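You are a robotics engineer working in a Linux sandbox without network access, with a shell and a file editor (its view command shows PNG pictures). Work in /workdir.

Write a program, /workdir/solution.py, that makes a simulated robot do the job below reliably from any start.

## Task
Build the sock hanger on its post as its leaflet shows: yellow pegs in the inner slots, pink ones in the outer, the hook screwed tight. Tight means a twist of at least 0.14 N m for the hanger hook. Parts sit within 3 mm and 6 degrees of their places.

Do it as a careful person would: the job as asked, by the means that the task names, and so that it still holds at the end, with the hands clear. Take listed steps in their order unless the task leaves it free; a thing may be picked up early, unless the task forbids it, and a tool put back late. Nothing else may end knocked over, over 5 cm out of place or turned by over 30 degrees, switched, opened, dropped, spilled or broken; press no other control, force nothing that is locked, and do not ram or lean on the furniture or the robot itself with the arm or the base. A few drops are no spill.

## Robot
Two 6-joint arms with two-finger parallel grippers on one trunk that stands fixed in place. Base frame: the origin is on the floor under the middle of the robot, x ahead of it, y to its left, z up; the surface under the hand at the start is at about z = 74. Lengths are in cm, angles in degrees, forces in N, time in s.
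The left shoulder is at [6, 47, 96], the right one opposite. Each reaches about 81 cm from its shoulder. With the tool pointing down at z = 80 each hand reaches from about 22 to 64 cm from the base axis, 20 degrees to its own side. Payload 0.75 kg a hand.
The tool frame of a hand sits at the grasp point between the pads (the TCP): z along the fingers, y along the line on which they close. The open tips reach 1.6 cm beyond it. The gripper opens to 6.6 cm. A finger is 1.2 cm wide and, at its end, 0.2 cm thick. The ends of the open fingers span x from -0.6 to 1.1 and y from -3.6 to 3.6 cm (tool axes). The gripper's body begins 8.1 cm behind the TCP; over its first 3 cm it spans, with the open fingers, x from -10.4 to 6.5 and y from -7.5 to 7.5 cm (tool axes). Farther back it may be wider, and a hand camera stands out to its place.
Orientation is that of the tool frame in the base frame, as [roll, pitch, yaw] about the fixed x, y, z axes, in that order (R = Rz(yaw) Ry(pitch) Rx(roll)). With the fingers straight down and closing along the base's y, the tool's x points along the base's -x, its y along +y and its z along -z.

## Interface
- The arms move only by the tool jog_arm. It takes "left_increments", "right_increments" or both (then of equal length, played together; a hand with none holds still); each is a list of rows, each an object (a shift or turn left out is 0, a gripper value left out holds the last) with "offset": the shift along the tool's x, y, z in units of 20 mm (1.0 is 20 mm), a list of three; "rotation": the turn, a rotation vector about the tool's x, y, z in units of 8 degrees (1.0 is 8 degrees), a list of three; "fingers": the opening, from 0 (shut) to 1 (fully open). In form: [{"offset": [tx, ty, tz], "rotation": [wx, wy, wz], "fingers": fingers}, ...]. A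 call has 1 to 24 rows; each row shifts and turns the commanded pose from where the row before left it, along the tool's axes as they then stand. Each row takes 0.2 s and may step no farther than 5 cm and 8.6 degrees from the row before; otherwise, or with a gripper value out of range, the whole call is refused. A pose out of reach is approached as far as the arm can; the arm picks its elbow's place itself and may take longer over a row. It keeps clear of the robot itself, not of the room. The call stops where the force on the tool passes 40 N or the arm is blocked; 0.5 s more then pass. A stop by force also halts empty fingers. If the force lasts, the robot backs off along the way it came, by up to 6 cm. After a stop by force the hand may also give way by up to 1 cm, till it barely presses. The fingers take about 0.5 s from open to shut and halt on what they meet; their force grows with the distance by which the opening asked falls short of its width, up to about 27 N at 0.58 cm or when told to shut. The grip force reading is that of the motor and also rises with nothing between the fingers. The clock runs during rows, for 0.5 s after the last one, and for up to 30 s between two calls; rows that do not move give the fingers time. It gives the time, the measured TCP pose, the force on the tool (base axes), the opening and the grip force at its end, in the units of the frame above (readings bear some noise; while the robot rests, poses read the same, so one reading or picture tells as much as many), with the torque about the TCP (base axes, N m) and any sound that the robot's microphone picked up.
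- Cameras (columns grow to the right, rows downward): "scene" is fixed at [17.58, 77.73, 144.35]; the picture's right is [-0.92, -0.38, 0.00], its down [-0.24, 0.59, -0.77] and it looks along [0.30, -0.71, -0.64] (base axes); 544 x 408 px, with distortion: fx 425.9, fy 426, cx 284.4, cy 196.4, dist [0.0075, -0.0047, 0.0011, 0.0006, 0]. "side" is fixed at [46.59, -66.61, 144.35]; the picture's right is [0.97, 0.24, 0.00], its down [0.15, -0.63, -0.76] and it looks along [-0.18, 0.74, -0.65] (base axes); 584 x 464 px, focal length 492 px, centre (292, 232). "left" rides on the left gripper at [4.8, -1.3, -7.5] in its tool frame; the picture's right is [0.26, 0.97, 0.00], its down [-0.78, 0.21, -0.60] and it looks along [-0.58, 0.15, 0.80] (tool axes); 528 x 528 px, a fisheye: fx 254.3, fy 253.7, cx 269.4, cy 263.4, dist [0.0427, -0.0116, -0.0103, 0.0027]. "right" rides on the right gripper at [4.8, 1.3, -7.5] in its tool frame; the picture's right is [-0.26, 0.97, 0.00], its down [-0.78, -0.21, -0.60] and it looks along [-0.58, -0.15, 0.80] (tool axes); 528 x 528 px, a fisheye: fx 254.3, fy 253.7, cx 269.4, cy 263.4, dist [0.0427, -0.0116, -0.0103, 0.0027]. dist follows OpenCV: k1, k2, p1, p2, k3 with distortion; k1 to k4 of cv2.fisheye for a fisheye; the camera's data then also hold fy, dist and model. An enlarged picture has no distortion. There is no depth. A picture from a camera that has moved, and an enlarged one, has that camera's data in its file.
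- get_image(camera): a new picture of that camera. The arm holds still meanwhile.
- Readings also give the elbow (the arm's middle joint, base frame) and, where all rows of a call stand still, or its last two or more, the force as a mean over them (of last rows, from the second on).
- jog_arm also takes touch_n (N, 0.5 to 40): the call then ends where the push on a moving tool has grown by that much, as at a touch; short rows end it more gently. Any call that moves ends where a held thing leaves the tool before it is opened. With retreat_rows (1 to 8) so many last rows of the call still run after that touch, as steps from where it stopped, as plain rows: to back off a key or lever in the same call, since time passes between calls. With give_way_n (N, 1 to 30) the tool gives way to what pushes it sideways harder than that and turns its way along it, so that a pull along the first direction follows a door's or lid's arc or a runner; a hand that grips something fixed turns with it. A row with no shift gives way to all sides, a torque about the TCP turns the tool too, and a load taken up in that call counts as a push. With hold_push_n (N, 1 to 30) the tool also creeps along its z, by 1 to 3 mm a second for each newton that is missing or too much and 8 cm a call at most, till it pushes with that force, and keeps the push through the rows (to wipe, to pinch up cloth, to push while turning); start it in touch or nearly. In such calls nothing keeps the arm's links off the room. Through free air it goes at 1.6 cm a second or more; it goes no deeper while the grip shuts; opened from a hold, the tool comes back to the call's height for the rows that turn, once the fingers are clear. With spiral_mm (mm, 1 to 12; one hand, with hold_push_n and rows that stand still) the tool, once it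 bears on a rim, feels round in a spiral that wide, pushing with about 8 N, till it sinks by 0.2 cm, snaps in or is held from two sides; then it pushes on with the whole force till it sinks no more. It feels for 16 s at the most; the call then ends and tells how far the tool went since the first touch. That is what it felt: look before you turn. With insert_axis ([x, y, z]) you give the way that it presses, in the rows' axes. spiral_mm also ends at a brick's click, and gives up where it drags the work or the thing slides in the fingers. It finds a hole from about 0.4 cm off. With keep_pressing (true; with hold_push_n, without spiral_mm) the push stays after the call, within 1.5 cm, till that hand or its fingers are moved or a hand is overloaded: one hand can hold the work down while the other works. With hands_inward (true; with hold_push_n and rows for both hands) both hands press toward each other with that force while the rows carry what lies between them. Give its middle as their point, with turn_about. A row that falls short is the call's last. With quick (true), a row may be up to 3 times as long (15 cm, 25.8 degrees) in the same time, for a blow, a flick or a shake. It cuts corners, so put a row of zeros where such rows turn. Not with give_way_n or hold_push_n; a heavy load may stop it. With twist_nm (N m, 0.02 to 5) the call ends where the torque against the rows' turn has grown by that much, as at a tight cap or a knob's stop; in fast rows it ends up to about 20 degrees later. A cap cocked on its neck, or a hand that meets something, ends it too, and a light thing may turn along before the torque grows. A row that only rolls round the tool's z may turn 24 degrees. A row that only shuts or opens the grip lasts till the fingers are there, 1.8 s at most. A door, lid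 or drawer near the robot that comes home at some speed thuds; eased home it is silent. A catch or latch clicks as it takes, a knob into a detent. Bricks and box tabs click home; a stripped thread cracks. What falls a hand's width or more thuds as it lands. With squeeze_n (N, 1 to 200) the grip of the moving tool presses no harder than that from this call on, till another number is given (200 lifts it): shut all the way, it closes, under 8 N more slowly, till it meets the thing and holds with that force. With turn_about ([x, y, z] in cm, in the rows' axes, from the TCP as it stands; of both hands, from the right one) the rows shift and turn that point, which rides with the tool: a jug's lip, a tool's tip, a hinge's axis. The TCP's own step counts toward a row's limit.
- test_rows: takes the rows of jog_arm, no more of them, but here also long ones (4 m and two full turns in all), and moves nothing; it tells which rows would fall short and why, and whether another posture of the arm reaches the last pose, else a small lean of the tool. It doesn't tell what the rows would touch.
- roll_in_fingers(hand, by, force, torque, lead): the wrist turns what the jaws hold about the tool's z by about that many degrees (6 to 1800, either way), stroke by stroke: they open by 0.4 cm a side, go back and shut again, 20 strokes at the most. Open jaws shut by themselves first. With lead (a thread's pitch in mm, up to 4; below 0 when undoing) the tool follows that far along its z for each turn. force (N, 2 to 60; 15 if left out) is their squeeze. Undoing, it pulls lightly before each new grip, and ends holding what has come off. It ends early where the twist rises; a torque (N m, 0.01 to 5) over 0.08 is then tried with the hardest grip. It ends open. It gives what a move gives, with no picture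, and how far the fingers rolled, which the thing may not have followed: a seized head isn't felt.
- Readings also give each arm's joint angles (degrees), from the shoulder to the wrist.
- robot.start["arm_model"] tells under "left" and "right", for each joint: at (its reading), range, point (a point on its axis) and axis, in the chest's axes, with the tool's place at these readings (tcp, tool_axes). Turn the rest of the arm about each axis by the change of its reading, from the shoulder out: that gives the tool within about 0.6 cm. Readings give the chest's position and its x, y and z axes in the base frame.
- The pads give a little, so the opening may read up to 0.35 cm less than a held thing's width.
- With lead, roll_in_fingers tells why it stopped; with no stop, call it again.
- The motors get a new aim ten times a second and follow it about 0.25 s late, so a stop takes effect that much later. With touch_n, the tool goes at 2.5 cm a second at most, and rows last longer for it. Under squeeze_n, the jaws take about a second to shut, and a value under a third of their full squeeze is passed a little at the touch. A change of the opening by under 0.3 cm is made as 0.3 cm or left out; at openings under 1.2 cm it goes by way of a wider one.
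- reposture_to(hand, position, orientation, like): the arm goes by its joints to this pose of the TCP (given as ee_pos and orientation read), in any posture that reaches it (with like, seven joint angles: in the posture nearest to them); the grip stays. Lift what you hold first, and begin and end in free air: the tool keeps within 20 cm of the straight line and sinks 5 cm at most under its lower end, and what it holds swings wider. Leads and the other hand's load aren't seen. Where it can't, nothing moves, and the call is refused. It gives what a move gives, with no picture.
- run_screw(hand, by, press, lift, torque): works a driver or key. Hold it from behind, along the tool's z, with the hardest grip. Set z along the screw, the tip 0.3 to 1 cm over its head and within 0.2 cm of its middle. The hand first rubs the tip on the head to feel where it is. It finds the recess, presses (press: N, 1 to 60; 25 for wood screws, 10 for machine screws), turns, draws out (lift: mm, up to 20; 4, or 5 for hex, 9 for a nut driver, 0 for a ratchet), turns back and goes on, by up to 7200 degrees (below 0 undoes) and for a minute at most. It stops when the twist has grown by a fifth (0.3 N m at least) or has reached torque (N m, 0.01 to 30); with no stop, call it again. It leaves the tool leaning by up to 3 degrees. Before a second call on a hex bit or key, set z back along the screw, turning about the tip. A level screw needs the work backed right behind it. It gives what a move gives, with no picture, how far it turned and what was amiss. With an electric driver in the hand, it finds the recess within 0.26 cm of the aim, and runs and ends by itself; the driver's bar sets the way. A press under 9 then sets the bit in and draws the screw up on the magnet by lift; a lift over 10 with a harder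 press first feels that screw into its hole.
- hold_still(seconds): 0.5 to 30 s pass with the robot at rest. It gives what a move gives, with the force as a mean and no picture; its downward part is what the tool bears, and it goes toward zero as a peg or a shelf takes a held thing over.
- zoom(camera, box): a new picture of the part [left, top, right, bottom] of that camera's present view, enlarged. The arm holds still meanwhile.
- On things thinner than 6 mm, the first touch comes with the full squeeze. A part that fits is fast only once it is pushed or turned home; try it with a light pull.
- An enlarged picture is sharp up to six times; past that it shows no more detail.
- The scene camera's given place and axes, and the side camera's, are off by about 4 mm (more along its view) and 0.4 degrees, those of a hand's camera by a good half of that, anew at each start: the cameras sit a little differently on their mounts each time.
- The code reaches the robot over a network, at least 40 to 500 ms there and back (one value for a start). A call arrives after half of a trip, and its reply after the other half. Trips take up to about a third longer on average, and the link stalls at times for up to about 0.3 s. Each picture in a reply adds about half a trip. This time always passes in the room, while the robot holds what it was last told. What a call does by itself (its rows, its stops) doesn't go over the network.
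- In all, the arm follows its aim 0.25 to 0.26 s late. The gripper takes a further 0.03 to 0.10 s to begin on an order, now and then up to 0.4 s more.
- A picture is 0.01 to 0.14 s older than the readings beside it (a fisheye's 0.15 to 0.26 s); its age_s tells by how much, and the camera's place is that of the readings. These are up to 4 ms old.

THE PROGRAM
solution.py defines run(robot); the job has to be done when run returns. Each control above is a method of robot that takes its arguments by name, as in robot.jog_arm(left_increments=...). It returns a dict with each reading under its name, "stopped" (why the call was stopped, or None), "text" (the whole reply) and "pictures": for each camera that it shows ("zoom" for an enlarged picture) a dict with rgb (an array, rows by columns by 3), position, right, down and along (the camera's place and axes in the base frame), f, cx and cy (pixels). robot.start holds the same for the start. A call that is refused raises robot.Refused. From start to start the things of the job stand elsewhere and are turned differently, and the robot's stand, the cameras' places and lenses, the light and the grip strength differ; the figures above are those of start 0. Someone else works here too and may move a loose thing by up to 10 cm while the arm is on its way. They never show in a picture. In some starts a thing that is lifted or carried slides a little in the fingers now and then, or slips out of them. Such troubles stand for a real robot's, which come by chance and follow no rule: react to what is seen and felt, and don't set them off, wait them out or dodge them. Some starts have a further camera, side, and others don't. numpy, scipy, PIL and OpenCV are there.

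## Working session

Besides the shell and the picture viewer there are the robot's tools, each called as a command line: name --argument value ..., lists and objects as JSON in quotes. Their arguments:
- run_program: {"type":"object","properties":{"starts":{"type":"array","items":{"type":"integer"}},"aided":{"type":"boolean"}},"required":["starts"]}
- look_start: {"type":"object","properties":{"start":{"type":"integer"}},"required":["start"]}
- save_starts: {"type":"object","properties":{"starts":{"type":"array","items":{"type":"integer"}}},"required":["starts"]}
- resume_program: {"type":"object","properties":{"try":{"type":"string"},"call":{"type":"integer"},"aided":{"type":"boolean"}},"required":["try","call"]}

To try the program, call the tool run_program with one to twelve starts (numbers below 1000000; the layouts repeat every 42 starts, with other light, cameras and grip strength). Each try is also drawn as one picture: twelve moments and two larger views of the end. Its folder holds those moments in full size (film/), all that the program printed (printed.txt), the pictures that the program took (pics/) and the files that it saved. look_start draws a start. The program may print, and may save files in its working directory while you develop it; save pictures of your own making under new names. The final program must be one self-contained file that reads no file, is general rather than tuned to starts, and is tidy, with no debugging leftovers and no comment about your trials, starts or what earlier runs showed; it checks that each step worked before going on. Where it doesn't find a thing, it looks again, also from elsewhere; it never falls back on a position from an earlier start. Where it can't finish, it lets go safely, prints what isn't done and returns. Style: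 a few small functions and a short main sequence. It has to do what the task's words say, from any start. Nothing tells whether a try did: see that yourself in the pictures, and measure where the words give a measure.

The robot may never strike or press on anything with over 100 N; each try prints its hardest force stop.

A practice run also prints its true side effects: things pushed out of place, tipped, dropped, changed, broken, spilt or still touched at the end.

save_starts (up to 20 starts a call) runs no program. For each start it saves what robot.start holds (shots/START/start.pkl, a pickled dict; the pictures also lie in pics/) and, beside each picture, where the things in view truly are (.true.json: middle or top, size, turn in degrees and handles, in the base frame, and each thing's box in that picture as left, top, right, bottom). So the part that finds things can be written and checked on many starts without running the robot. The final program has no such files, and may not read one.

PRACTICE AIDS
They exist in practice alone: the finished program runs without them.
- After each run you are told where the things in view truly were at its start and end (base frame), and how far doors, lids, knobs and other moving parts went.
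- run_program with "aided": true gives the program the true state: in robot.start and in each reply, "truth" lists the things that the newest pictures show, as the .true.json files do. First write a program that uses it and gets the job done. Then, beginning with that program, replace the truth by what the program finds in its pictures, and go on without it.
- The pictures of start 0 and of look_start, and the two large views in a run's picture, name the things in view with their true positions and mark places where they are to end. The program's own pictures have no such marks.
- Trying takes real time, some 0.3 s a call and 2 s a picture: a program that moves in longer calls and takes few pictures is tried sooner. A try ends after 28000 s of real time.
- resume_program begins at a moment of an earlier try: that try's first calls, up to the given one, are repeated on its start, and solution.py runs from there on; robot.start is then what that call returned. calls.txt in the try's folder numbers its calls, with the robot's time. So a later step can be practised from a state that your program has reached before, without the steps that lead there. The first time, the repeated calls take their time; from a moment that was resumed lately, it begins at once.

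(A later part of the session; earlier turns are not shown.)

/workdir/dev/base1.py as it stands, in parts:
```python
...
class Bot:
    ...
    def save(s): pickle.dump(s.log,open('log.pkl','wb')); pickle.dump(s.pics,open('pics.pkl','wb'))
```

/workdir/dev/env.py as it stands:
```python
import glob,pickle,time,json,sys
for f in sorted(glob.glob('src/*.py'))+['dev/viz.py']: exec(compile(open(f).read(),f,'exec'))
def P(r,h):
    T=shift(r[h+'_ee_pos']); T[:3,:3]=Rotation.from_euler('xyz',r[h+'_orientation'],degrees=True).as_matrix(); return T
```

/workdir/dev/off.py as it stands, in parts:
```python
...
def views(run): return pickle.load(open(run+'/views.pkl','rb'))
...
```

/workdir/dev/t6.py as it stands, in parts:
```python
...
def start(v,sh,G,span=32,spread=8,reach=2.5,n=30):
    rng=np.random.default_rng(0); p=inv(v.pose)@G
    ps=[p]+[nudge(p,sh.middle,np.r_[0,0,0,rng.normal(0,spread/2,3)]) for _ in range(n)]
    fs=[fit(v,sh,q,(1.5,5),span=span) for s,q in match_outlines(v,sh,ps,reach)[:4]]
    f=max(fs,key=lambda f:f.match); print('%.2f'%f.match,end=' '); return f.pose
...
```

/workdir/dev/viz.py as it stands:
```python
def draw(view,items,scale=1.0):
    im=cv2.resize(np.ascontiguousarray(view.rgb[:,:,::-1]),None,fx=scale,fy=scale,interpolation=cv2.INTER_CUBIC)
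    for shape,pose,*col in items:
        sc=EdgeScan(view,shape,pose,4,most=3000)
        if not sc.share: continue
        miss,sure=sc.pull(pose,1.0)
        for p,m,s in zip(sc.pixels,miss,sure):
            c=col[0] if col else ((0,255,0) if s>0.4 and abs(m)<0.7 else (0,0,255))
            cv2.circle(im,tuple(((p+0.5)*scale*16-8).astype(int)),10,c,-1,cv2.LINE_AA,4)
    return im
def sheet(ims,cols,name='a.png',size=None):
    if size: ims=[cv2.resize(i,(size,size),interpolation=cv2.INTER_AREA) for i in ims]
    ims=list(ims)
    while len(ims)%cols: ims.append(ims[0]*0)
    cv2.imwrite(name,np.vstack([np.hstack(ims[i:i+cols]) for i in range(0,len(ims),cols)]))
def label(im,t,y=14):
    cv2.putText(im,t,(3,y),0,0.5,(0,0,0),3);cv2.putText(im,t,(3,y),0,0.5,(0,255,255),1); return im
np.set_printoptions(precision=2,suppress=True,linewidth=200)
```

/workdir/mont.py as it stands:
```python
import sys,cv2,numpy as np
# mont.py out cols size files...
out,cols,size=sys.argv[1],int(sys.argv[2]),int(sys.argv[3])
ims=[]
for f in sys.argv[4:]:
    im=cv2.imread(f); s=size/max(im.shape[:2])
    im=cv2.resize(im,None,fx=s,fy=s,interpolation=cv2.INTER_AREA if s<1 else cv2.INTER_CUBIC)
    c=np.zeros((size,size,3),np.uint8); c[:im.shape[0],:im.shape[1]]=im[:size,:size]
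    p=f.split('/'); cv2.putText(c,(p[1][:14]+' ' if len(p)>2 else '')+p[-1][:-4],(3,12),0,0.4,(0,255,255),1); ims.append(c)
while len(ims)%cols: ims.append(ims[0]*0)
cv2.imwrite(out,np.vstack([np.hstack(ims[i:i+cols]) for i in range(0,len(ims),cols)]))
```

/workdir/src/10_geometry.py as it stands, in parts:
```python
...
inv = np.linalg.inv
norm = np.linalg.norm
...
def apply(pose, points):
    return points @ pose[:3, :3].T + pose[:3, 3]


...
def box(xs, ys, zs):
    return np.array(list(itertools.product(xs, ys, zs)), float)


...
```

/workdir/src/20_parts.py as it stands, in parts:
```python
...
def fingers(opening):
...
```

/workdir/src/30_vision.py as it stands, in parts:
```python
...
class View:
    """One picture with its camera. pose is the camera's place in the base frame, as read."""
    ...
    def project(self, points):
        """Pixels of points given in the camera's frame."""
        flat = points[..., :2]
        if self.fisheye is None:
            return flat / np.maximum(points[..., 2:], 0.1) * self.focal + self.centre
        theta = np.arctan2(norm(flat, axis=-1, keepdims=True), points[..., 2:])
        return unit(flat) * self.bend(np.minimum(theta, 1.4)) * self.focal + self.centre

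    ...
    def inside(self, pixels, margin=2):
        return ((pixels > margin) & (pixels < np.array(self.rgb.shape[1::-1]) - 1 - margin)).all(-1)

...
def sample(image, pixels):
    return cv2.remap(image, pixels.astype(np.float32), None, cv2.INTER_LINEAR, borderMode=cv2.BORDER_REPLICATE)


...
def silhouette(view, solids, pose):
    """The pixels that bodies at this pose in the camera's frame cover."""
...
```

```bash
cd /workdir; grep -v "^ *[0-9.]* [lr] [0-9]" runs/043_start210/log.txt | cut -c1-210 | head -90
```

```text
   8.3 LOOK 0 left call 4
   8.3 LOOK 1 left call 5
   8.3 LOOK 2 left call 6
   8.3 LOOK 3 left call 7
  16.2 LOOK 4 left call 10
  16.2 LOOK 5 left call 11
  16.2 LOOK 6 left call 12
  16.2 LOOK 7 left call 13
  25.0 LOOK 8 left call 16
  25.0 LOOK 9 left call 17
  25.0 LOOK 10 left call 18
  25.0 LOOK 11 left call 19
  34.3 LOOK 12 right call 22
  34.3 LOOK 13 right call 23
  40.8 LOOK 14 left call 27
  48.9 LOOK 15 left call 32
  55.8 LOOK 16 left call 37
  62.1 LOOK 17 left call 40
  70.0 LOOK 18 left call 44
  72.5 LOOK 19 left call 46
  85.1 LOOK 20 left call 50
  85.1 LOOK 21 left call 51
  85.1 LOOK 22 left call 52
  85.1 LOOK 23 left call 53
  93.6 LOOK 24 left call 56
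  93.6 LOOK 25 left call 57
  93.6 LOOK 26 left call 58
  93.6 LOOK 27 left call 59
 102.4 LOOK 28 left call 62
 102.4 LOOK 29 left call 63
 102.4 LOOK 30 left call 64
 102.4 LOOK 31 left call 65
 112.1 LOOK 32 right call 68
 112.1 LOOK 33 right call 69
 117.3 LOOK 34 left call 72
 125.2 LOOK 35 left call 76
 132.1 LOOK 36 left call 81
 138.4 LOOK 37 left call 84
 145.2 LOOK 38 left call 87
 147.7 LOOK 39 left call 89
 160.1 LOOK 40 left call 93
 160.1 LOOK 41 left call 94
 160.1 LOOK 42 left call 95
 160.1 LOOK 43 left call 96
 168.0 LOOK 44 left call 99
 168.0 LOOK 45 left call 100
 168.0 LOOK 46 left call 101
 168.0 LOOK 47 left call 102
 177.1 LOOK 48 left call 105
 177.1 LOOK 49 left call 106
 177.1 LOOK 50 left call 107
 177.1 LOOK 51 left call 108
 186.7 LOOK 52 right call 111
 186.7 LOOK 53 right call 112
 191.9 LOOK 54 left call 115
 200.7 LOOK 55 left call 120
 205.9 LOOK 56 left call 124
 215.8 LOOK 57 left call 130
 224.7 LOOK 58 left call 135
 227.3 LOOK 59 left call 137
 239.8 LOOK 60 left call 141
 239.8 LOOK 61 left call 142
 239.8 LOOK 62 left call 143
 239.8 LOOK 63 left call 144
 248.0 LOOK 64 left call 147
 248.0 LOOK 65 left call 148
 248.0 LOOK 66 left call 149
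 248.0 LOOK 67 left call 150
 256.9 LOOK 68 left call 153
 256.9 LOOK 69 left call 154
 256.9 LOOK 70 left call 155
 256.9 LOOK 71 left call 156
 266.3 LOOK 72 right call 159
 266.3 LOOK 73 right call 160
 271.6 LOOK 74 left call 163
 280.9 LOOK 75 left call 169
 287.5 LOOK 76 left call 174
 295.0 LOOK 77 left call 178
 301.3 LOOK 78 left call 181
 303.8 LOOK 79 left call 183
 316.4 LOOK 80 left call 187
 316.4 LOOK 81 left call 188
 316.4 LOOK 82 left call 189
 316.4 LOOK 83 left call 190
 324.6 LOOK 84 left call 193
 324.6 LOOK 85 left call 194
 324.6 LOOK 86 left call 195
 324.6 LOOK 87 left call 196
 333.9 LOOK 88 left call 199
 333.9 LOOK 89 left call 200
```

```bash
cd /workdir; ls runs/043_start210/pics | head -8; python dev/show.py 043_start210 "range(0,20)" 5 2>&1 | tail -3; cat dev/show.py
```

```text
000_left.json
000_left.png
000_right.json
000_right.png
000_scene.json
000_scene.png
000_side.json
000_side.png
    D=pickle.load(open(sys.argv[1]+'/views.pkl','rb')); ids=eval(sys.argv[2]) if len(sys.argv)>2 else range(len(D))
                  ~~~~^^^^^^^^^^^^^^^^^^^^^^^^^^^^^^^
FileNotFoundError: [Errno 2] No such file or directory: '043_start210/views.pkl'
exec(open('dev/env.py').read())
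def load(d):
    v=View({**d['pic'],'rgb':cv2.imdecode(d['jpg'],1)}); v.pose=d['pose']; return v
if __name__=='__main__':
    D=pickle.load(open(sys.argv[1]+'/views.pkl','rb')); ids=eval(sys.argv[2]) if len(sys.argv)>2 else range(len(D))
    ims=[]
    for i in ids:
        v=load(D[i]); im=draw(v,[(eval(s),p) for s,p,*_ in D[i]['fits']]); label(im,'%d %s t%.0f '%(i,D[i]['hand'],D[i]['t'])+' '.join('%.2f/%.2f'%f[2:4] for f in D[i]['fits'])); ims.append(im)
    cols=int(sys.argv[3]) if len(sys.argv)>3 else 6
    sheet(ims,cols,size=min(528,1920//cols))
```

```bash
cd /workdir; python dev/show.py runs/043_start210 "range(0,20)" 5 2>&1 | tail -3
```

```text
(no output)
```

View /workdir/a.png

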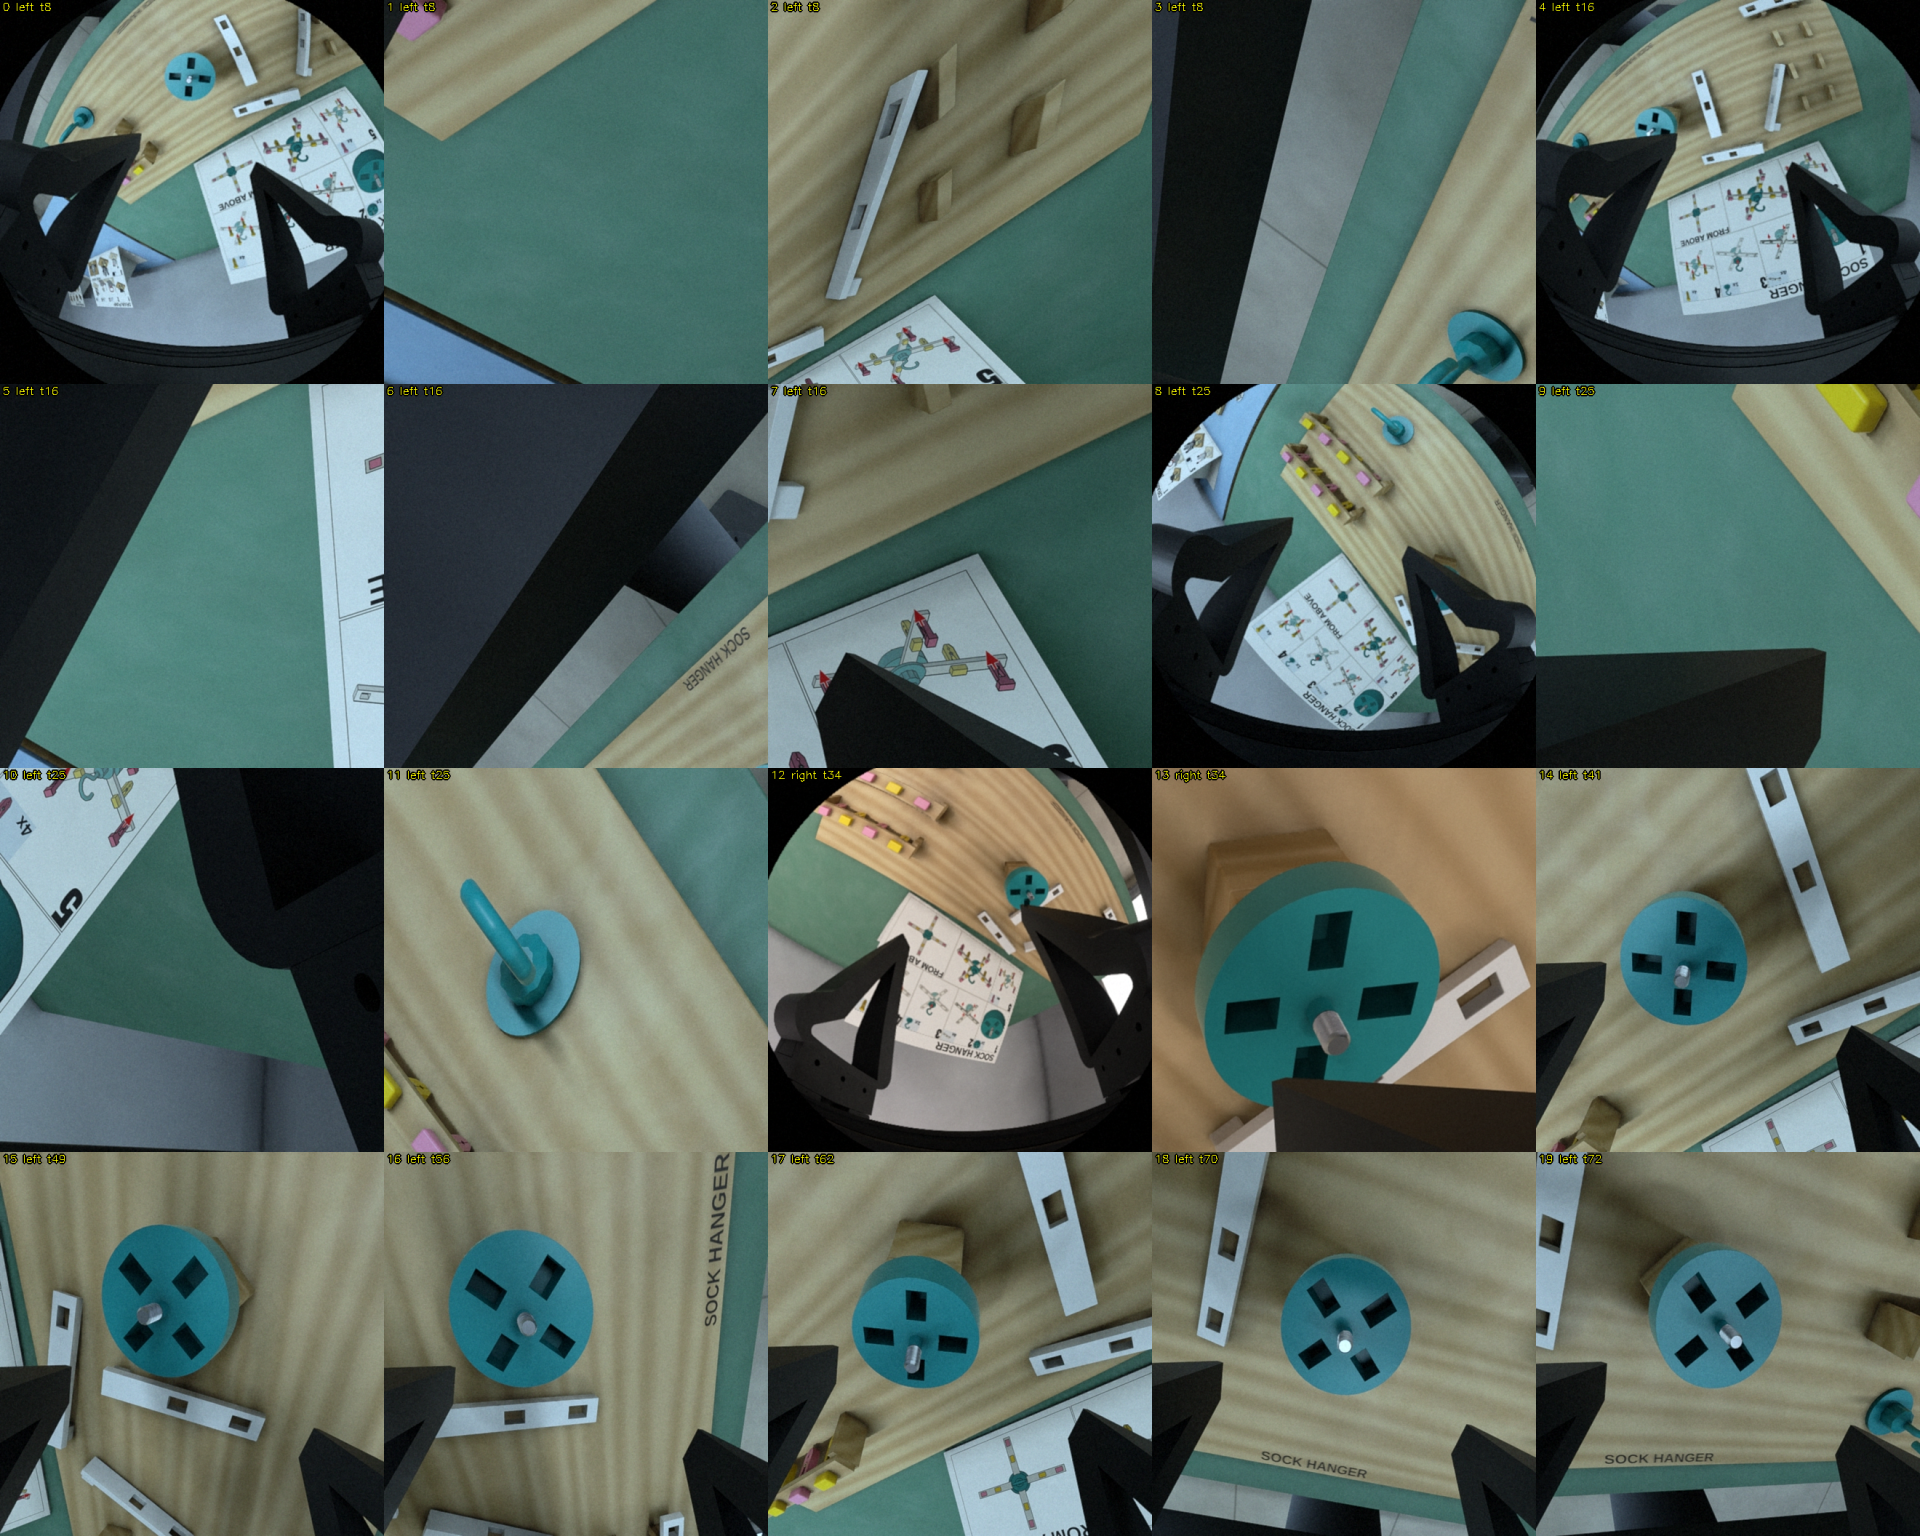

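```bash
cd /workdir; cat > dev/c1.py <<'E'
exec(open('dev/env.py').read())
np.set_printoptions(precision=2,suppress=True,linewidth=200)
def wood(v):
    P=box(np.arange(41,55,0.5),np.arange(-25,25,0.5),[74.9]); L=apply(inv(v.pose),P); px=v.project(L)
    ok=v.inside(px)&(L[:,2]/norm(L,axis=1)>0.6)
    c=sample(v.image,px[ok][None])[0]-12 if ok.sum()>50 else None
    if c is None: return None
    c=c[c.mean(1)>0.6*np.percentile(c.mean(1),75)]
    return np.median(c,0),len(c)
if __name__=='__main__':
  rows=[]
  for f in sorted(glob.glob('shots/*/start.pkl'),key=lambda f:int(f.split('/')[1])):
    s=pickle.load(open(f,'rb'))
    for h in ('left','right'):
        r=wood(View(s['pictures'][h]))
        if r: c=r[0]; rows.append((int(f.split('/')[1]),h=='right',c[1],np.log(c[0]/c[1]),np.log(c[2]/c[1]),r[1]))
  rows=np.array(rows); print(len(rows)); print(np.percentile(rows[:,2:],[0,5,25,50,75,95,100],axis=0))
  for k in (2,3,4): o=np.argsort(rows[:,k]); print(rows[o[:3]],rows[o[-3:]],sep='\n')
E
python dev/c1.py; cat > dev/c2.py <<'E'
exec(open('dev/c1.py').read().split("if __name__")[0])
def load(d):
    v=View({**d['pic'],'rgb':cv2.imdecode(d['jpg'],1)}); v.pose=d['pose']; return v
for r in sorted(glob.glob('runs/043*')):
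    D=pickle.load(open(r+'/views.pkl','rb'))
    for h in ('left','right'):
        cs=[wood(load(d)) for d in D[:120] if d['hand']==h and d['pic'].get('model')=='fisheye']
        cs=np.array([c[0] for c in cs if c and c[1]>500]); 
        a=np.column_stack([cs[:,1],np.log(cs[:,0]/cs[:,1]),np.log(cs[:,2]/cs[:,1])])
        print(r[9:],h,len(cs),np.median(a,0),a.std(0))
E
python dev/c2.py
```

```text
97
[[  89.72    0.08   -0.43 1179.  ]
 [ 104.01    0.14   -0.4  1402.2 ]
 [ 117.8     0.16   -0.37 1609.  ]
 [ 132.67    0.19   -0.34 1855.  ]
 [ 146.9     0.21   -0.32 2030.  ]
 [ 168.59    0.23   -0.29 2203.6 ]
 [ 191.58    0.25   -0.28 2440.  ]]
[[  17.      1.     89.72    0.16   -0.37 1596.  ]
 [   1.      1.     98.16    0.21   -0.41 1648.  ]
 [  19.      0.    100.39    0.18   -0.36 2053.  ]]
[[  27.      1.    178.55    0.14   -0.31 2015.  ]
 [  23.      0.    187.46    0.18   -0.34 1937.  ]
 [  39.      1.    191.58    0.14   -0.32 2046.  ]]
[[  34.      1.    149.89    0.08   -0.35 1478.  ]
 [  43.      1.    149.37    0.12   -0.33 1446.  ]
 [  41.      0.    144.95    0.13   -0.32 1967.  ]]
[[  33.      0.    116.49    0.24   -0.39 1896.  ]
 [  85.      0.    131.27    0.25   -0.36 1609.  ]
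 [  36.      0.    112.64    0.25   -0.39 2087.  ]]
[[  15.      1.    167.36    0.2    -0.43 1492.  ]
 [   8.      0.    119.81    0.19   -0.42 1996.  ]
 [   1.      1.     98.16    0.21   -0.41 1648.  ]]
[[  12.      0.    152.41    0.17   -0.28 1976.  ]
 [  84.      0.    144.63    0.18   -0.28 1947.  ]
 [   0.      0.    118.96    0.2    -0.28 2190.  ]]
start210 left 18 [158.08  -0.02  -0.18] [7.24 0.01 0.01]
start210 right 6 [144.88   0.19  -0.31] [4.82 0.   0.  ]
start215 left 10 [140.58   0.23  -0.37] [30.88  0.04  0.08]
start215 right 3 [145.82   0.22  -0.38] [5.8  0.   0.02]
start216 left 11 [181.92   0.09  -0.28] [16.01  0.03  0.03]
start216 right 7 [156.13   0.13  -0.27] [42.71  0.02  0.06]
start217 left 8 [148.06   0.17  -0.3 ] [13.82  0.01  0.02]
start217 right 4 [138.04   0.18  -0.32] [4.82 0.01 0.01]
start218 left 8 [170.35   0.11  -0.3 ] [14.79  0.01  0.01]
start218 right 5 [159.68   0.14  -0.28] [16.34  0.02  0.02]
start219 left 6 [130.4    0.23  -0.32] [12.47  0.02  0.03]
start219 right 3 [108.88   0.19  -0.32] [13.22  0.    0.01]
start220 left 6 [168.09   0.2   -0.35] [12.38  0.01  0.01]
start220 right 5 [164.52   0.17  -0.35] [6.53 0.01 0.  ]
start221 left 9 [157.52   0.13  -0.3 ] [34.73  0.05  0.09]
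start221 right 6 [144.26   0.16  -0.33] [4.28 0.02 0.01]
start222 left 8 [145.41   0.18  -0.31] [15.09  0.01  0.02]
start222 right 3 [120.82   0.17  -0.3 ] [17.32  0.01  0.02]
start226 left 9 [133.84   0.16  -0.33] [6.41 0.02 0.02]
start226 right 3 [99.47  0.19 -0.33] [7.13 0.01 0.02]
start228 left 10 [124.16   0.17  -0.38] [22.39  0.04  0.08]
start228 right 3 [126.02   0.19  -0.39] [6.52 0.01 0.03]
start234 left 9 [139.34   0.15  -0.33] [13.28  0.04  0.02]
start234 right 3 [124.65   0.16  -0.32] [18.91  0.01  0.02]
```

save_starts --starts '[1000,1001,1002,1003,1004,1005,1006,1007,1008,1009,1010,1011,1012,1013,1014,1015,1016,1017,1018,1019]'

```text
shots/1000: start.pkl, pics/000_scene.true.json, pics/000_right.true.json, pics/000_left.true.json, pics/000_side.true.json
shots/1001: start.pkl, pics/000_scene.true.json, pics/000_right.true.json, pics/000_left.true.json, pics/000_side.true.json
shots/1002: start.pkl, pics/000_scene.true.json, pics/000_right.true.json, pics/000_left.true.json, pics/000_side.true.json
shots/1003: start.pkl, pics/000_scene.true.json, pics/000_right.true.json, pics/000_left.true.json, pics/000_side.true.json
shots/1004: start.pkl, pics/000_scene.true.json, pics/000_right.true.json, pics/000_left.true.json, pics/000_side.true.json
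shots/1005: start.pkl, pics/000_scene.true.json, pics/000_right.true.json, pics/000_left.true.json, pics/000_side.true.json
shots/1006: start.pkl, pics/000_scene.true.json, pics/000_right.true.json, pics/000_left.true.json, pics/000_side.true.json
shots/1007: start.pkl, pics/000_scene.true.json, pics/000_right.true.json, pics/000_left.true.json, pics/000_side.true.json
shots/1008: start.pkl, pics/000_scene.true.json, pics/000_right.true.json, pics/000_left.true.json, pics/000_side.true.json
shots/1009: start.pkl, pics/000_scene.true.json, pics/000_right.true.json, pics/000_left.true.json, pics/000_side.true.json
shots/1010: start.pkl, pics/000_scene.true.json, pics/000_right.true.json, pics/000_left.true.json, pics/000_side.true.json
shots/1011: start.pkl, pics/000_scene.true.json, pics/000_right.true.json, pics/000_left.true.json, pics/000_side.true.json
shots/1012: start.pkl, pics/000_scene.true.json, pics/000_right.true.json, pics/000_left.true.json, pics/000_side.true.json
shots/1013: start.pkl, pics/000_scene.true.json, pics/000_right.true.json, pics/000_left.true.json, pics/000_side.true.json
shots/1014: start.pkl, pics/000_scene.true.json, pics/000_right.true.json, pics/000_left.true.json, pics/000_side.true.json
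shots/1015: start.pkl, pics/000_scene.true.json, pics/000_right.true.json, pics/000_left.true.json, pics/000_side.true.json
shots/1016: start.pkl, pics/000_scene.true.json, pics/000_right.true.json, pics/000_left.true.json, pics/000_side.true.json
shots/1017: start.pkl, pics/000_scene.true.json, pics/000_right.true.json, pics/000_left.true.json, pics/000_side.true.json
shots/1018: start.pkl, pics/000_scene.true.json, pics/000_right.true.json, pics/000_left.true.json, pics/000_side.true.json
shots/1019: start.pkl, pics/000_scene.true.json, pics/000_right.true.json, pics/000_left.true.json, pics/000_side.true.json
```

save_starts --starts '[51020,51021,51022,51023,51024,51025,51026,51027,51028,51029,51030,51031,51032,51033,51034,51035,51036,51037,51038,51039]'

```text
shots/51020: start.pkl, pics/000_scene.true.json, pics/000_right.true.json, pics/000_left.true.json, pics/000_side.true.json
shots/51021: start.pkl, pics/000_scene.true.json, pics/000_right.true.json, pics/000_left.true.json, pics/000_side.true.json
shots/51022: start.pkl, pics/000_scene.true.json, pics/000_right.true.json, pics/000_left.true.json, pics/000_side.true.json
shots/51023: start.pkl, pics/000_scene.true.json, pics/000_right.true.json, pics/000_left.true.json, pics/000_side.true.json
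shots/51024: start.pkl, pics/000_scene.true.json, pics/000_right.true.json, pics/000_left.true.json, pics/000_side.true.json
shots/51025: start.pkl, pics/000_scene.true.json, pics/000_right.true.json, pics/000_left.true.json, pics/000_side.true.json
shots/51026: start.pkl, pics/000_scene.true.json, pics/000_right.true.json, pics/000_left.true.json, pics/000_side.true.json
shots/51027: start.pkl, pics/000_scene.true.json, pics/000_right.true.json, pics/000_left.true.json, pics/000_side.true.json
shots/51028: start.pkl, pics/000_scene.true.json, pics/000_right.true.json, pics/000_left.true.json, pics/000_side.true.json
shots/51029: start.pkl, pics/000_scene.true.json, pics/000_right.true.json, pics/000_left.true.json, pics/000_side.true.json
shots/51030: start.pkl, pics/000_scene.true.json, pics/000_right.true.json, pics/000_left.true.json, pics/000_side.true.json
shots/51031: start.pkl, pics/000_scene.true.json, pics/000_right.true.json, pics/000_left.true.json, pics/000_side.true.json
shots/51032: start.pkl, pics/000_scene.true.json, pics/000_right.true.json, pics/000_left.true.json, pics/000_side.true.json
shots/51033: start.pkl, pics/000_scene.true.json, pics/000_right.true.json, pics/000_left.true.json, pics/000_side.true.json
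shots/51034: start.pkl, pics/000_scene.true.json, pics/000_right.true.json, pics/000_left.true.json, pics/000_side.true.json
shots/51035: start.pkl, pics/000_scene.true.json, pics/000_right.true.json, pics/000_left.true.json, pics/000_side.true.json
shots/51036: start.pkl, pics/000_scene.true.json, pics/000_right.true.json, pics/000_left.true.json, pics/000_side.true.json
shots/51037: start.pkl, pics/000_scene.true.json, pics/000_right.true.json, pics/000_left.true.json, pics/000_side.true.json
shots/51038: start.pkl, pics/000_scene.true.json, pics/000_right.true.json, pics/000_left.true.json, pics/000_side.true.json
shots/51039: start.pkl, pics/000_scene.true.json, pics/000_right.true.json, pics/000_left.true.json, pics/000_side.true.json
```

save_starts --starts '[700040,700041,700042,700043,700044,700045,700046,700047,700048,700049,700050,700051,700052,700053,700054,700055,700056,700057,700058,210]'

```text
shots/700040: start.pkl, pics/000_scene.true.json, pics/000_right.true.json, pics/000_left.true.json, pics/000_side.true.json
shots/700041: start.pkl, pics/000_scene.true.json, pics/000_right.true.json, pics/000_left.true.json, pics/000_side.true.json
shots/700042: start.pkl, pics/000_scene.true.json, pics/000_right.true.json, pics/000_left.true.json, pics/000_side.true.json
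shots/700043: start.pkl, pics/000_scene.true.json, pics/000_right.true.json, pics/000_left.true.json, pics/000_side.true.json
shots/700044: start.pkl, pics/000_scene.true.json, pics/000_right.true.json, pics/000_left.true.json, pics/000_side.true.json
shots/700045: start.pkl, pics/000_scene.true.json, pics/000_right.true.json, pics/000_left.true.json, pics/000_side.true.json
shots/700046: start.pkl, pics/000_scene.true.json, pics/000_right.true.json, pics/000_left.true.json, pics/000_side.true.json
shots/700047: start.pkl, pics/000_scene.true.json, pics/000_right.true.json, pics/000_left.true.json, pics/000_side.true.json
shots/700048: start.pkl, pics/000_scene.true.json, pics/000_right.true.json, pics/000_left.true.json, pics/000_side.true.json
shots/700049: start.pkl, pics/000_scene.true.json, pics/000_right.true.json, pics/000_left.true.json, pics/000_side.true.json
shots/700050: start.pkl, pics/000_scene.true.json, pics/000_right.true.json, pics/000_left.true.json, pics/000_side.true.json
shots/700051: start.pkl, pics/000_scene.true.json, pics/000_right.true.json, pics/000_left.true.json, pics/000_side.true.json
shots/700052: start.pkl, pics/000_scene.true.json, pics/000_right.true.json, pics/000_left.true.json, pics/000_side.true.json
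shots/700053: start.pkl, pics/000_scene.true.json, pics/000_right.true.json, pics/000_left.true.json, pics/000_side.true.json
shots/700054: start.pkl, pics/000_scene.true.json, pics/000_right.true.json, pics/000_left.true.json, pics/000_side.true.json
shots/700055: start.pkl, pics/000_scene.true.json, pics/000_right.true.json, pics/000_left.true.json, pics/000_side.true.json
shots/700056: start.pkl, pics/000_scene.true.json, pics/000_right.true.json, pics/000_left.true.json, pics/000_side.true.json
shots/700057: start.pkl, pics/000_scene.true.json, pics/000_right.true.json, pics/000_left.true.json, pics/000_side.true.json
shots/700058: start.pkl, pics/000_scene.true.json, pics/000_right.true.json, pics/000_left.true.json, pics/000_side.true.json
shots/210: start.pkl, pics/000_scene.true.json, pics/000_right.true.json, pics/000_left.true.json, pics/000_side.true.json
```

```bash
cd /workdir; python dev/c1.py; cat > dev/c3.py <<'E'
exec(open('dev/c1.py').read().split("if __name__")[0])
rows=[]
for f in sorted(glob.glob('shots/*/start.pkl'),key=lambda f:int(f.split('/')[1])):
    s=pickle.load(open(f,'rb'))
    for h in ('left','right'):
        im=s['pictures'][h]['rgb'].astype(np.float32); g=im.mean(2)
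        hp=g-cv2.GaussianBlur(g,(0,0),1.0); m=np.hypot(*np.mgrid[-264:264,-264:264])<230
        noise=np.median(abs(hp[m&(g>80)]))
        e1=np.percentile(abs(hp[m]),99); e2=np.percentile(abs(cv2.GaussianBlur(g,(0,0),1.0)-cv2.GaussianBlur(g,(0,0),3.0))[m],99)
        rows.append((int(f.split('/')[1]),h=='right',noise,e1/e2,(im[m].max(1)>250).mean()))
rows=np.array(rows); print(np.percentile(rows[:,2:],[0,5,25,50,75,95,100],axis=0))
for k in (2,3,4): o=np.argsort(rows[:,k]); print(rows[o[:3]],rows[o[-3:]],sep='\n')
E
python dev/c3.py
```

```text
212
[[  89.72   -0.01   -0.43 1179.  ]
 [ 106.58    0.13   -0.4  1427.1 ]
 [ 121.17    0.16   -0.37 1652.  ]
 [ 134.52    0.19   -0.34 1853.  ]
 [ 149.42    0.21   -0.32 2006.75]
 [ 172.28    0.23   -0.28 2257.  ]
 [ 201.37    0.26   -0.16 2440.  ]]
[[  17.      1.     89.72    0.16   -0.37 1596.  ]
 [   1.      1.     98.16    0.21   -0.41 1648.  ]
 [1005.      0.     98.86    0.2    -0.4  1886.  ]]
[[  23.      0.    187.46    0.18   -0.34 1937.  ]
 [  39.      1.    191.58    0.14   -0.32 2046.  ]
 [1001.      1.    201.37    0.13   -0.28 1618.  ]]
[[   210.        0.      127.52     -0.01     -0.16   1661.  ]
 [    34.        1.      149.89      0.08     -0.35   1478.  ]
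 [700043.        0.      145.97      0.1      -0.23   2160.  ]]
[[    85.        0.      131.27      0.25     -0.36   1609.  ]
 [    36.        0.      112.64      0.25     -0.39   2087.  ]
 [700046.        0.      127.27      0.26     -0.34   1530.  ]]
[[    15.        1.      167.36      0.2      -0.43   1492.  ]
 [700047.        0.      122.34      0.2      -0.42   1632.  ]
 [     8.        0.      119.81      0.19     -0.42   1996.  ]]
[[700056.        0.      178.89      0.12     -0.22   2234.  ]
 [  1018.        0.      161.73      0.13     -0.18   2338.  ]
 [   210.        0.      127.52     -0.01     -0.16   1661.  ]]
[[0.52 0.37 0.  ]
 [0.59 0.41 0.  ]
 [0.73 0.53 0.  ]
 [0.92 0.6  0.  ]
 [1.17 0.72 0.  ]
 [1.47 0.89 0.03]
 [1.7  0.95 0.22]]
[[     0.        1.        0.52      0.59      0.  ]
 [700045.        1.        0.53      0.57      0.  ]
 [    85.        1.        0.53      0.57      0.  ]]
[[   210.        0.        1.62      0.59      0.  ]
 [700055.        0.        1.63      0.88      0.  ]
 [700044.        0.        1.7       0.65      0.01]]
[[   14.       1.       0.85     0.37     0.  ]
 [   17.       1.       0.85     0.38     0.  ]
 [51024.       0.       0.71     0.39     0.  ]]
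[[30.    0.    1.04  0.94  0.  ]
 [11.    1.    0.87  0.94  0.  ]
 [11.    0.    1.5   0.95  0.  ]]
[[0.   1.   0.52 0.59 0.  ]
 [1.   0.   1.23 0.57 0.  ]
 [1.   1.   0.81 0.6  0.  ]]
[[    15.        0.        1.04      0.66      0.11]
 [ 51029.        0.        0.71      0.72      0.12]
 [700056.        0.        1.03      0.77      0.22]]
```

```bash
cd /workdir; cat > dev/c4.py <<'E'
exec(open('dev/c1.py').read().split("if __name__")[0])
from PIL import Image
def load(d):
    v=View({**d['pic'],'rgb':cv2.imdecode(d['jpg'],1)}); v.pose=d['pose']; return v
def startview(r,h):
    j=json.load(open(r+'/pics/000_%s.json'%h)); j['rgb']=np.array(Image.open(r+'/pics/000_%s.png'%h).convert('RGB')); return View(j)
ch=lambda c:np.log([c[0]/c[1],c[2]/c[1]])
if __name__=='__main__':
  R={}
  for r in sorted(glob.glob('runs/04[123]*')+glob.glob('runs/039*')):
    D=pickle.load(open(r+'/views.pkl','rb'))
    for h in ('left','right'):
        w=ch(wood(startview(r,h))[0])
        for name in ('ARM','HUB',"PEGS['yellow']","PEGS['pink']"):
            ds=[(d,f) for d in D if d['hand']==h for f in d['fits'] if f[0]==name and f[2]>0.72 and f[3]>0.6]
            cs=[]
            for d,f in ds[::max(1,len(ds)//6)]:
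                v=load(d); m=cv2.erode(silhouette(v,eval(name),f[1]),np.ones((5,5),np.uint8))>0
                if m.sum()>200: c=v.image[m]-11; c=c[c.mean(1)>=np.median(c.mean(1))]; cs.append(ch(np.median(c,0)))
            if len(cs)>2: R.setdefault(name,[]).append([*w,*np.median(cs,0)])
  for k,a in R.items():
    a=np.array(a); print(k,len(a),'mean',a.mean(0).round(3),'raw std',a[:,2:].std(0).round(3).tolist(),'balanced',(a[:,2:]-a[:,:2]).std(0).round(3).tolist(),'slope',[round(np.polyfit(a[:,i],a[:,2+i],1)[0],2) for i in (0,1)])
E
python dev/c4.py
```

```text
Traceback (most recent call last):
  File "/workdir/dev/c4.py", line 13, in <module>
    w=ch(wood(startview(r,h))[0])
         ~~~~~~~~~~~~~~~~~~~~^^^
TypeError: 'NoneType' object is not subscriptable
```

```bash
cd /workdir; sed -i 's/        w=ch(wood(startview(r,h))\[0\])/        w=wood(startview(r,h))\n        if w is None: print("no wood",r,h); continue\n        w=ch(w[0])/' dev/c4.py; python dev/c4.py; cat > dev/c5.py <<'E'
exec(open('dev/c1.py').read().split("if __name__")[0])
ims=[]
for f in sorted(glob.glob('shots/*/start.pkl'),key=lambda f:int(f.split('/')[1])):
    s=pickle.load(open(f,'rb'))
    for h in ('left','right'):
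        v=View(s['pictures'][h])
        if wood(v) is None:
            print(f,h,s[h+'_ee_pos'],s[h+'_orientation']); im=draw(v,[]); label(im,f+h); ims.append(im)
sheet(ims[:8],4,size=400)
E
python dev/c5.py
```

```text
no wood runs/039_start25 right
no wood runs/039_start64 right
no wood runs/043_start219 right
ARM 79 mean [ 0.18 -0.34  0.03 -0.05] raw std [0.028999999165534973, 0.027000000700354576] balanced [0.02199999988079071, 0.03099999949336052] slope [np.float64(0.63), np.float64(0.43)]
HUB 49 mean [ 0.18 -0.34 -0.68 -0.05] raw std [0.25200000405311584, 0.03200000151991844] balanced [0.25200000405311584, 0.04100000113248825] slope [np.float64(0.46), np.float64(0.32)]
PEGS['yellow'] 70 mean [ 0.17 -0.34  0.2  -1.61] raw std [0.04399999976158142, 0.26600000262260437] balanced [0.0430000014603138, 0.26499998569488525] slope [np.float64(0.54), np.float64(0.75)]
PEGS['pink'] 66 mean [ 0.17 -0.34  0.5   0.09] raw std [0.05900000035762787, 0.04600000008940697] balanced [0.04800000041723251, 0.052000001072883606] slope [np.float64(0.93), np.float64(0.34)]
shots/7/start.pkl right [28.68, -75.27, 102.86] [178.7, -1.1, 179.8]
shots/10/start.pkl right [28.73, -75.28, 102.75] [178.8, -1.0, 179.9]
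shots/25/start.pkl right [29.73, -74.48, 105.61] [178.8, -1.2, 179.8]
shots/1017/start.pkl right [33.84, -70.39, 106.94] [179.1, -1.2, 179.9]
shots/1019/start.pkl right [30.79, -73.44, 102.58] [178.8, -1.1, 179.9]
shots/51037/start.pkl right [28.67, -75.26, 102.85] [178.7, -1.1, 179.8]
shots/51039/start.pkl right [33.86, -70.39, 107.12] [179.1, -1.2, 179.9]
shots/700047/start.pkl right [29.06, -74.97, 102.83] [178.7, -1.0, 179.9]
```

```bash
cd /workdir; cat > dev/c6.py <<'E'
exec(open('dev/c4.py').read().split("if __name__")[0])
R=[]
for r in sorted(glob.glob('runs/04[123]*')+glob.glob('runs/039*')):
    D=pickle.load(open(r+'/views.pkl','rb'))
    for h in ('left','right'):
        v=startview(r,h); d0=next(d for d in D if d['hand']==h)
        m=cv2.erode(silhouette(v,fingers(6.6),inv(d0['mount'])),np.ones((9,9),np.uint8))>0
        m&=np.hypot(*np.mgrid[-264:264,-264:264])<240
        c=v.image[m]-12; c=c[c.mean(1)<=np.percentile(c.mean(1),60)]; fg=ch(c.mean(0)); lev=c.mean()
        # wood next to the hub in the first close views
        ws=[]
        for d in [d for d in D if d['hand']==h and d['t']<80 and not d['fits'] and d['pic'].get('model')!='fisheye'][1:5]:
            ws.append(ch(np.median(load(d).image.reshape(-1,3)-12,0)))
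        ds=[(d,f) for d in D if d['hand']==h for f in d['fits'] if f[0]=='ARM' and f[2]>0.72 and f[3]>0.6]
        cs=[]
        for d,f in ds[::max(1,len(ds)//8)]:
            v=load(d); m=cv2.erode(silhouette(v,ARM,f[1]),np.ones((5,5),np.uint8))>0
            if m.sum()>200: c=v.image[m]-11; c=c[c.mean(1)>=np.median(c.mean(1))]; cs.append(ch(np.median(c,0)))
        if '210' in r: print(r,h,fg,lev,np.median(ws,0),cs and np.median(cs,0))
        if len(cs)>2 and ws: R.append([*fg,*np.median(ws,0),*np.median(cs,0),lev])
a=np.array(R,float); print(len(a),a.mean(0).round(3).tolist(),a.std(0).round(3).tolist(),a[:,6].min())
for n,k in (('finger',0),('wood',2)): print(n,'resid',(a[:,4:6]-a[:,k:k+2]).std(0).round(3).tolist(),'slope',[round(float(np.polyfit(a[:,k+i],a[:,4+i],1)[0]),2) for i in (0,1)])
E
python dev/c6.py
```

```text
Traceback (most recent call last):
  File "/workdir/dev/c6.py", line 1, in <module>
    exec(open('dev/c4.py').read().split("if __name__")[0])
    ~~~~^^^^^^^^^^^^^^^^^^^^^^^^^^^^^^^^^^^^^^^^^^^^^^^^^^
  File "<string>", line 1
    exec(open('dev/c1.py').read().split("
                                        ^
SyntaxError: unterminated string literal (detected at line 1)
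```

```bash
cd /workdir; python - <<'E'
s=open('dev/c6.py').read().split('\n',1)[1]
open('dev/c6.py','w').write(open('dev/c4.py').read().split("\nif __name__")[0]+'\n'+s)
E
python dev/c6.py
```

```text
runs/043_start210 left [-0.3  0.1] 14.766799 [-0.3  -0.04] []
runs/043_start210 right [ 0.06 -0.07] 16.543835 nan [ 0.03 -0.02]
82 [0.042, -0.096, 0.147, -0.309, 0.029, -0.053, 21.491] [0.051, 0.056, 0.053, 0.041, 0.029, 0.027, 5.801] 9.7484712600708
finger resid [0.03, 0.04] slope [0.49, 0.35]
wood resid [0.046, 0.033] slope [0.27, 0.38]
numpy/_core/fromnumeric.py:3860: RuntimeWarning: Mean of empty slice.
  return _methods._mean(a, axis=axis, dtype=dtype,
numpy/_core/_methods.py:144: RuntimeWarning: invalid value encountered in scalar divide
  ret = ret.dtype.type(ret / rcount)
```

```bash
cd /workdir; cat > dev/c7.py <<'E'
exec(open('dev/c1.py').read().split("\nif __name__")[0])
ch=lambda c:np.log([c[0]/c[1],c[2]/c[1]])
R=[]
for f in sorted(glob.glob('shots/*/start.pkl'),key=lambda f:int(f.split('/')[1])):
    s=pickle.load(open(f,'rb'))
    for h in ('left','right'):
        v=View(s['pictures'][h]); w=wood(v); mount=inv(P(s,h))@v.pose
        m=silhouette(v,fingers(6.6),inv(mount))>0
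        c=v.image[m]; a=np.median(c,0)
        lo,hi=np.percentile(c.sum(1),[20,60]); b=c[(c.sum(1)>lo)&(c.sum(1)<hi)].mean(0)
        R.append([int(f.split('/')[1]),h=='right',*(ch(w[0]) if w else [np.nan]*2),*ch(a),*ch(b),a[1]])
a=np.array(R,float); np.save('/tmp/c7.npy',a); ok=np.isfinite(a[:,2]); b=a[ok]
print('mean',b.mean(0)[2:].round(3).tolist(),'std',b.std(0)[2:].round(3).tolist()); print('no wood',a[~ok].mean(0))
for n,k in (('median',4),('band',6)):
    print(n,'resid',(b[:,2:4]-b[:,k:k+2]).std(0).round(3).tolist(),'slope',[round(float(np.polyfit(b[:,k+i],b[:,2+i],1)[0]),2) for i in (0,1)])
d=b[:,2:4]-b[:,2:4].mean(0); e=b[:,4:6]-b[:,4:6].mean(0)
for k in np.argsort(-norm(d,axis=1))[:6]: print(b[k,:2],'wood',d[k],'finger',e[k])
print()
for k in np.argsort(-norm(d-e,axis=1))[:6]: print(b[k,:2],'wood',d[k],'finger',e[k],b[k,8])
E
python dev/c7.py
```

```text
mean [0.184, -0.341, 0.019, -0.053, 0.025, -0.056, 42.167] std [0.035, 0.041, 0.038, 0.037, 0.037, 0.035, 11.476]
no wood [100525.12      1.         nan       nan      0.02     -0.05      0.02     -0.05     36.24]
median resid [0.029, 0.042] slope [0.63, 0.5]
band resid [0.028, 0.039] slope [0.68, 0.58]
[210.   0.] wood [-0.19  0.19] finger [-0.18  0.11]
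[1018.    0.] wood [-0.05  0.16] finger [0. 0.]
[700056.      0.] wood [-0.07  0.12] finger [ 0.02 -0.01]
[700043.      0.] wood [-0.08  0.11] finger [-0.06  0.02]
[34.  1.] wood [-0.11 -0.01] finger [-0.08  0.01]
[1017.    0.] wood [-0.03  0.09] finger [-0.04  0.06]

[1018.    0.] wood [-0.05  0.16] finger [0. 0.] 72.32699584960938
[700056.      0.] wood [-0.07  0.12] finger [ 0.02 -0.01] 92.81012725830078
[41.  0.] wood [-0.06  0.02] finger [ 0.02 -0.05] 66.8498764038086
[39.  1.] wood [-0.05  0.02] finger [ 0.02 -0.06] 53.801856994628906
[1001.    1.] wood [-0.05  0.06] finger [0.03 0.  ] 47.74159240722656
[33.  0.] wood [ 0.06 -0.05] finger [0.   0.03] 30.24050521850586
```

```bash
cd /workdir; python mont.py a.png 4 400 shots/1018/pics/000_left.png shots/700056/pics/000_left.png shots/51029/pics/000_left.png shots/15/pics/000_left.png shots/210/pics/000_left.png shots/17/pics/000_right.png shots/700044/pics/000_left.png shots/51024/pics/000_left.png
```

```text
(no output)
```

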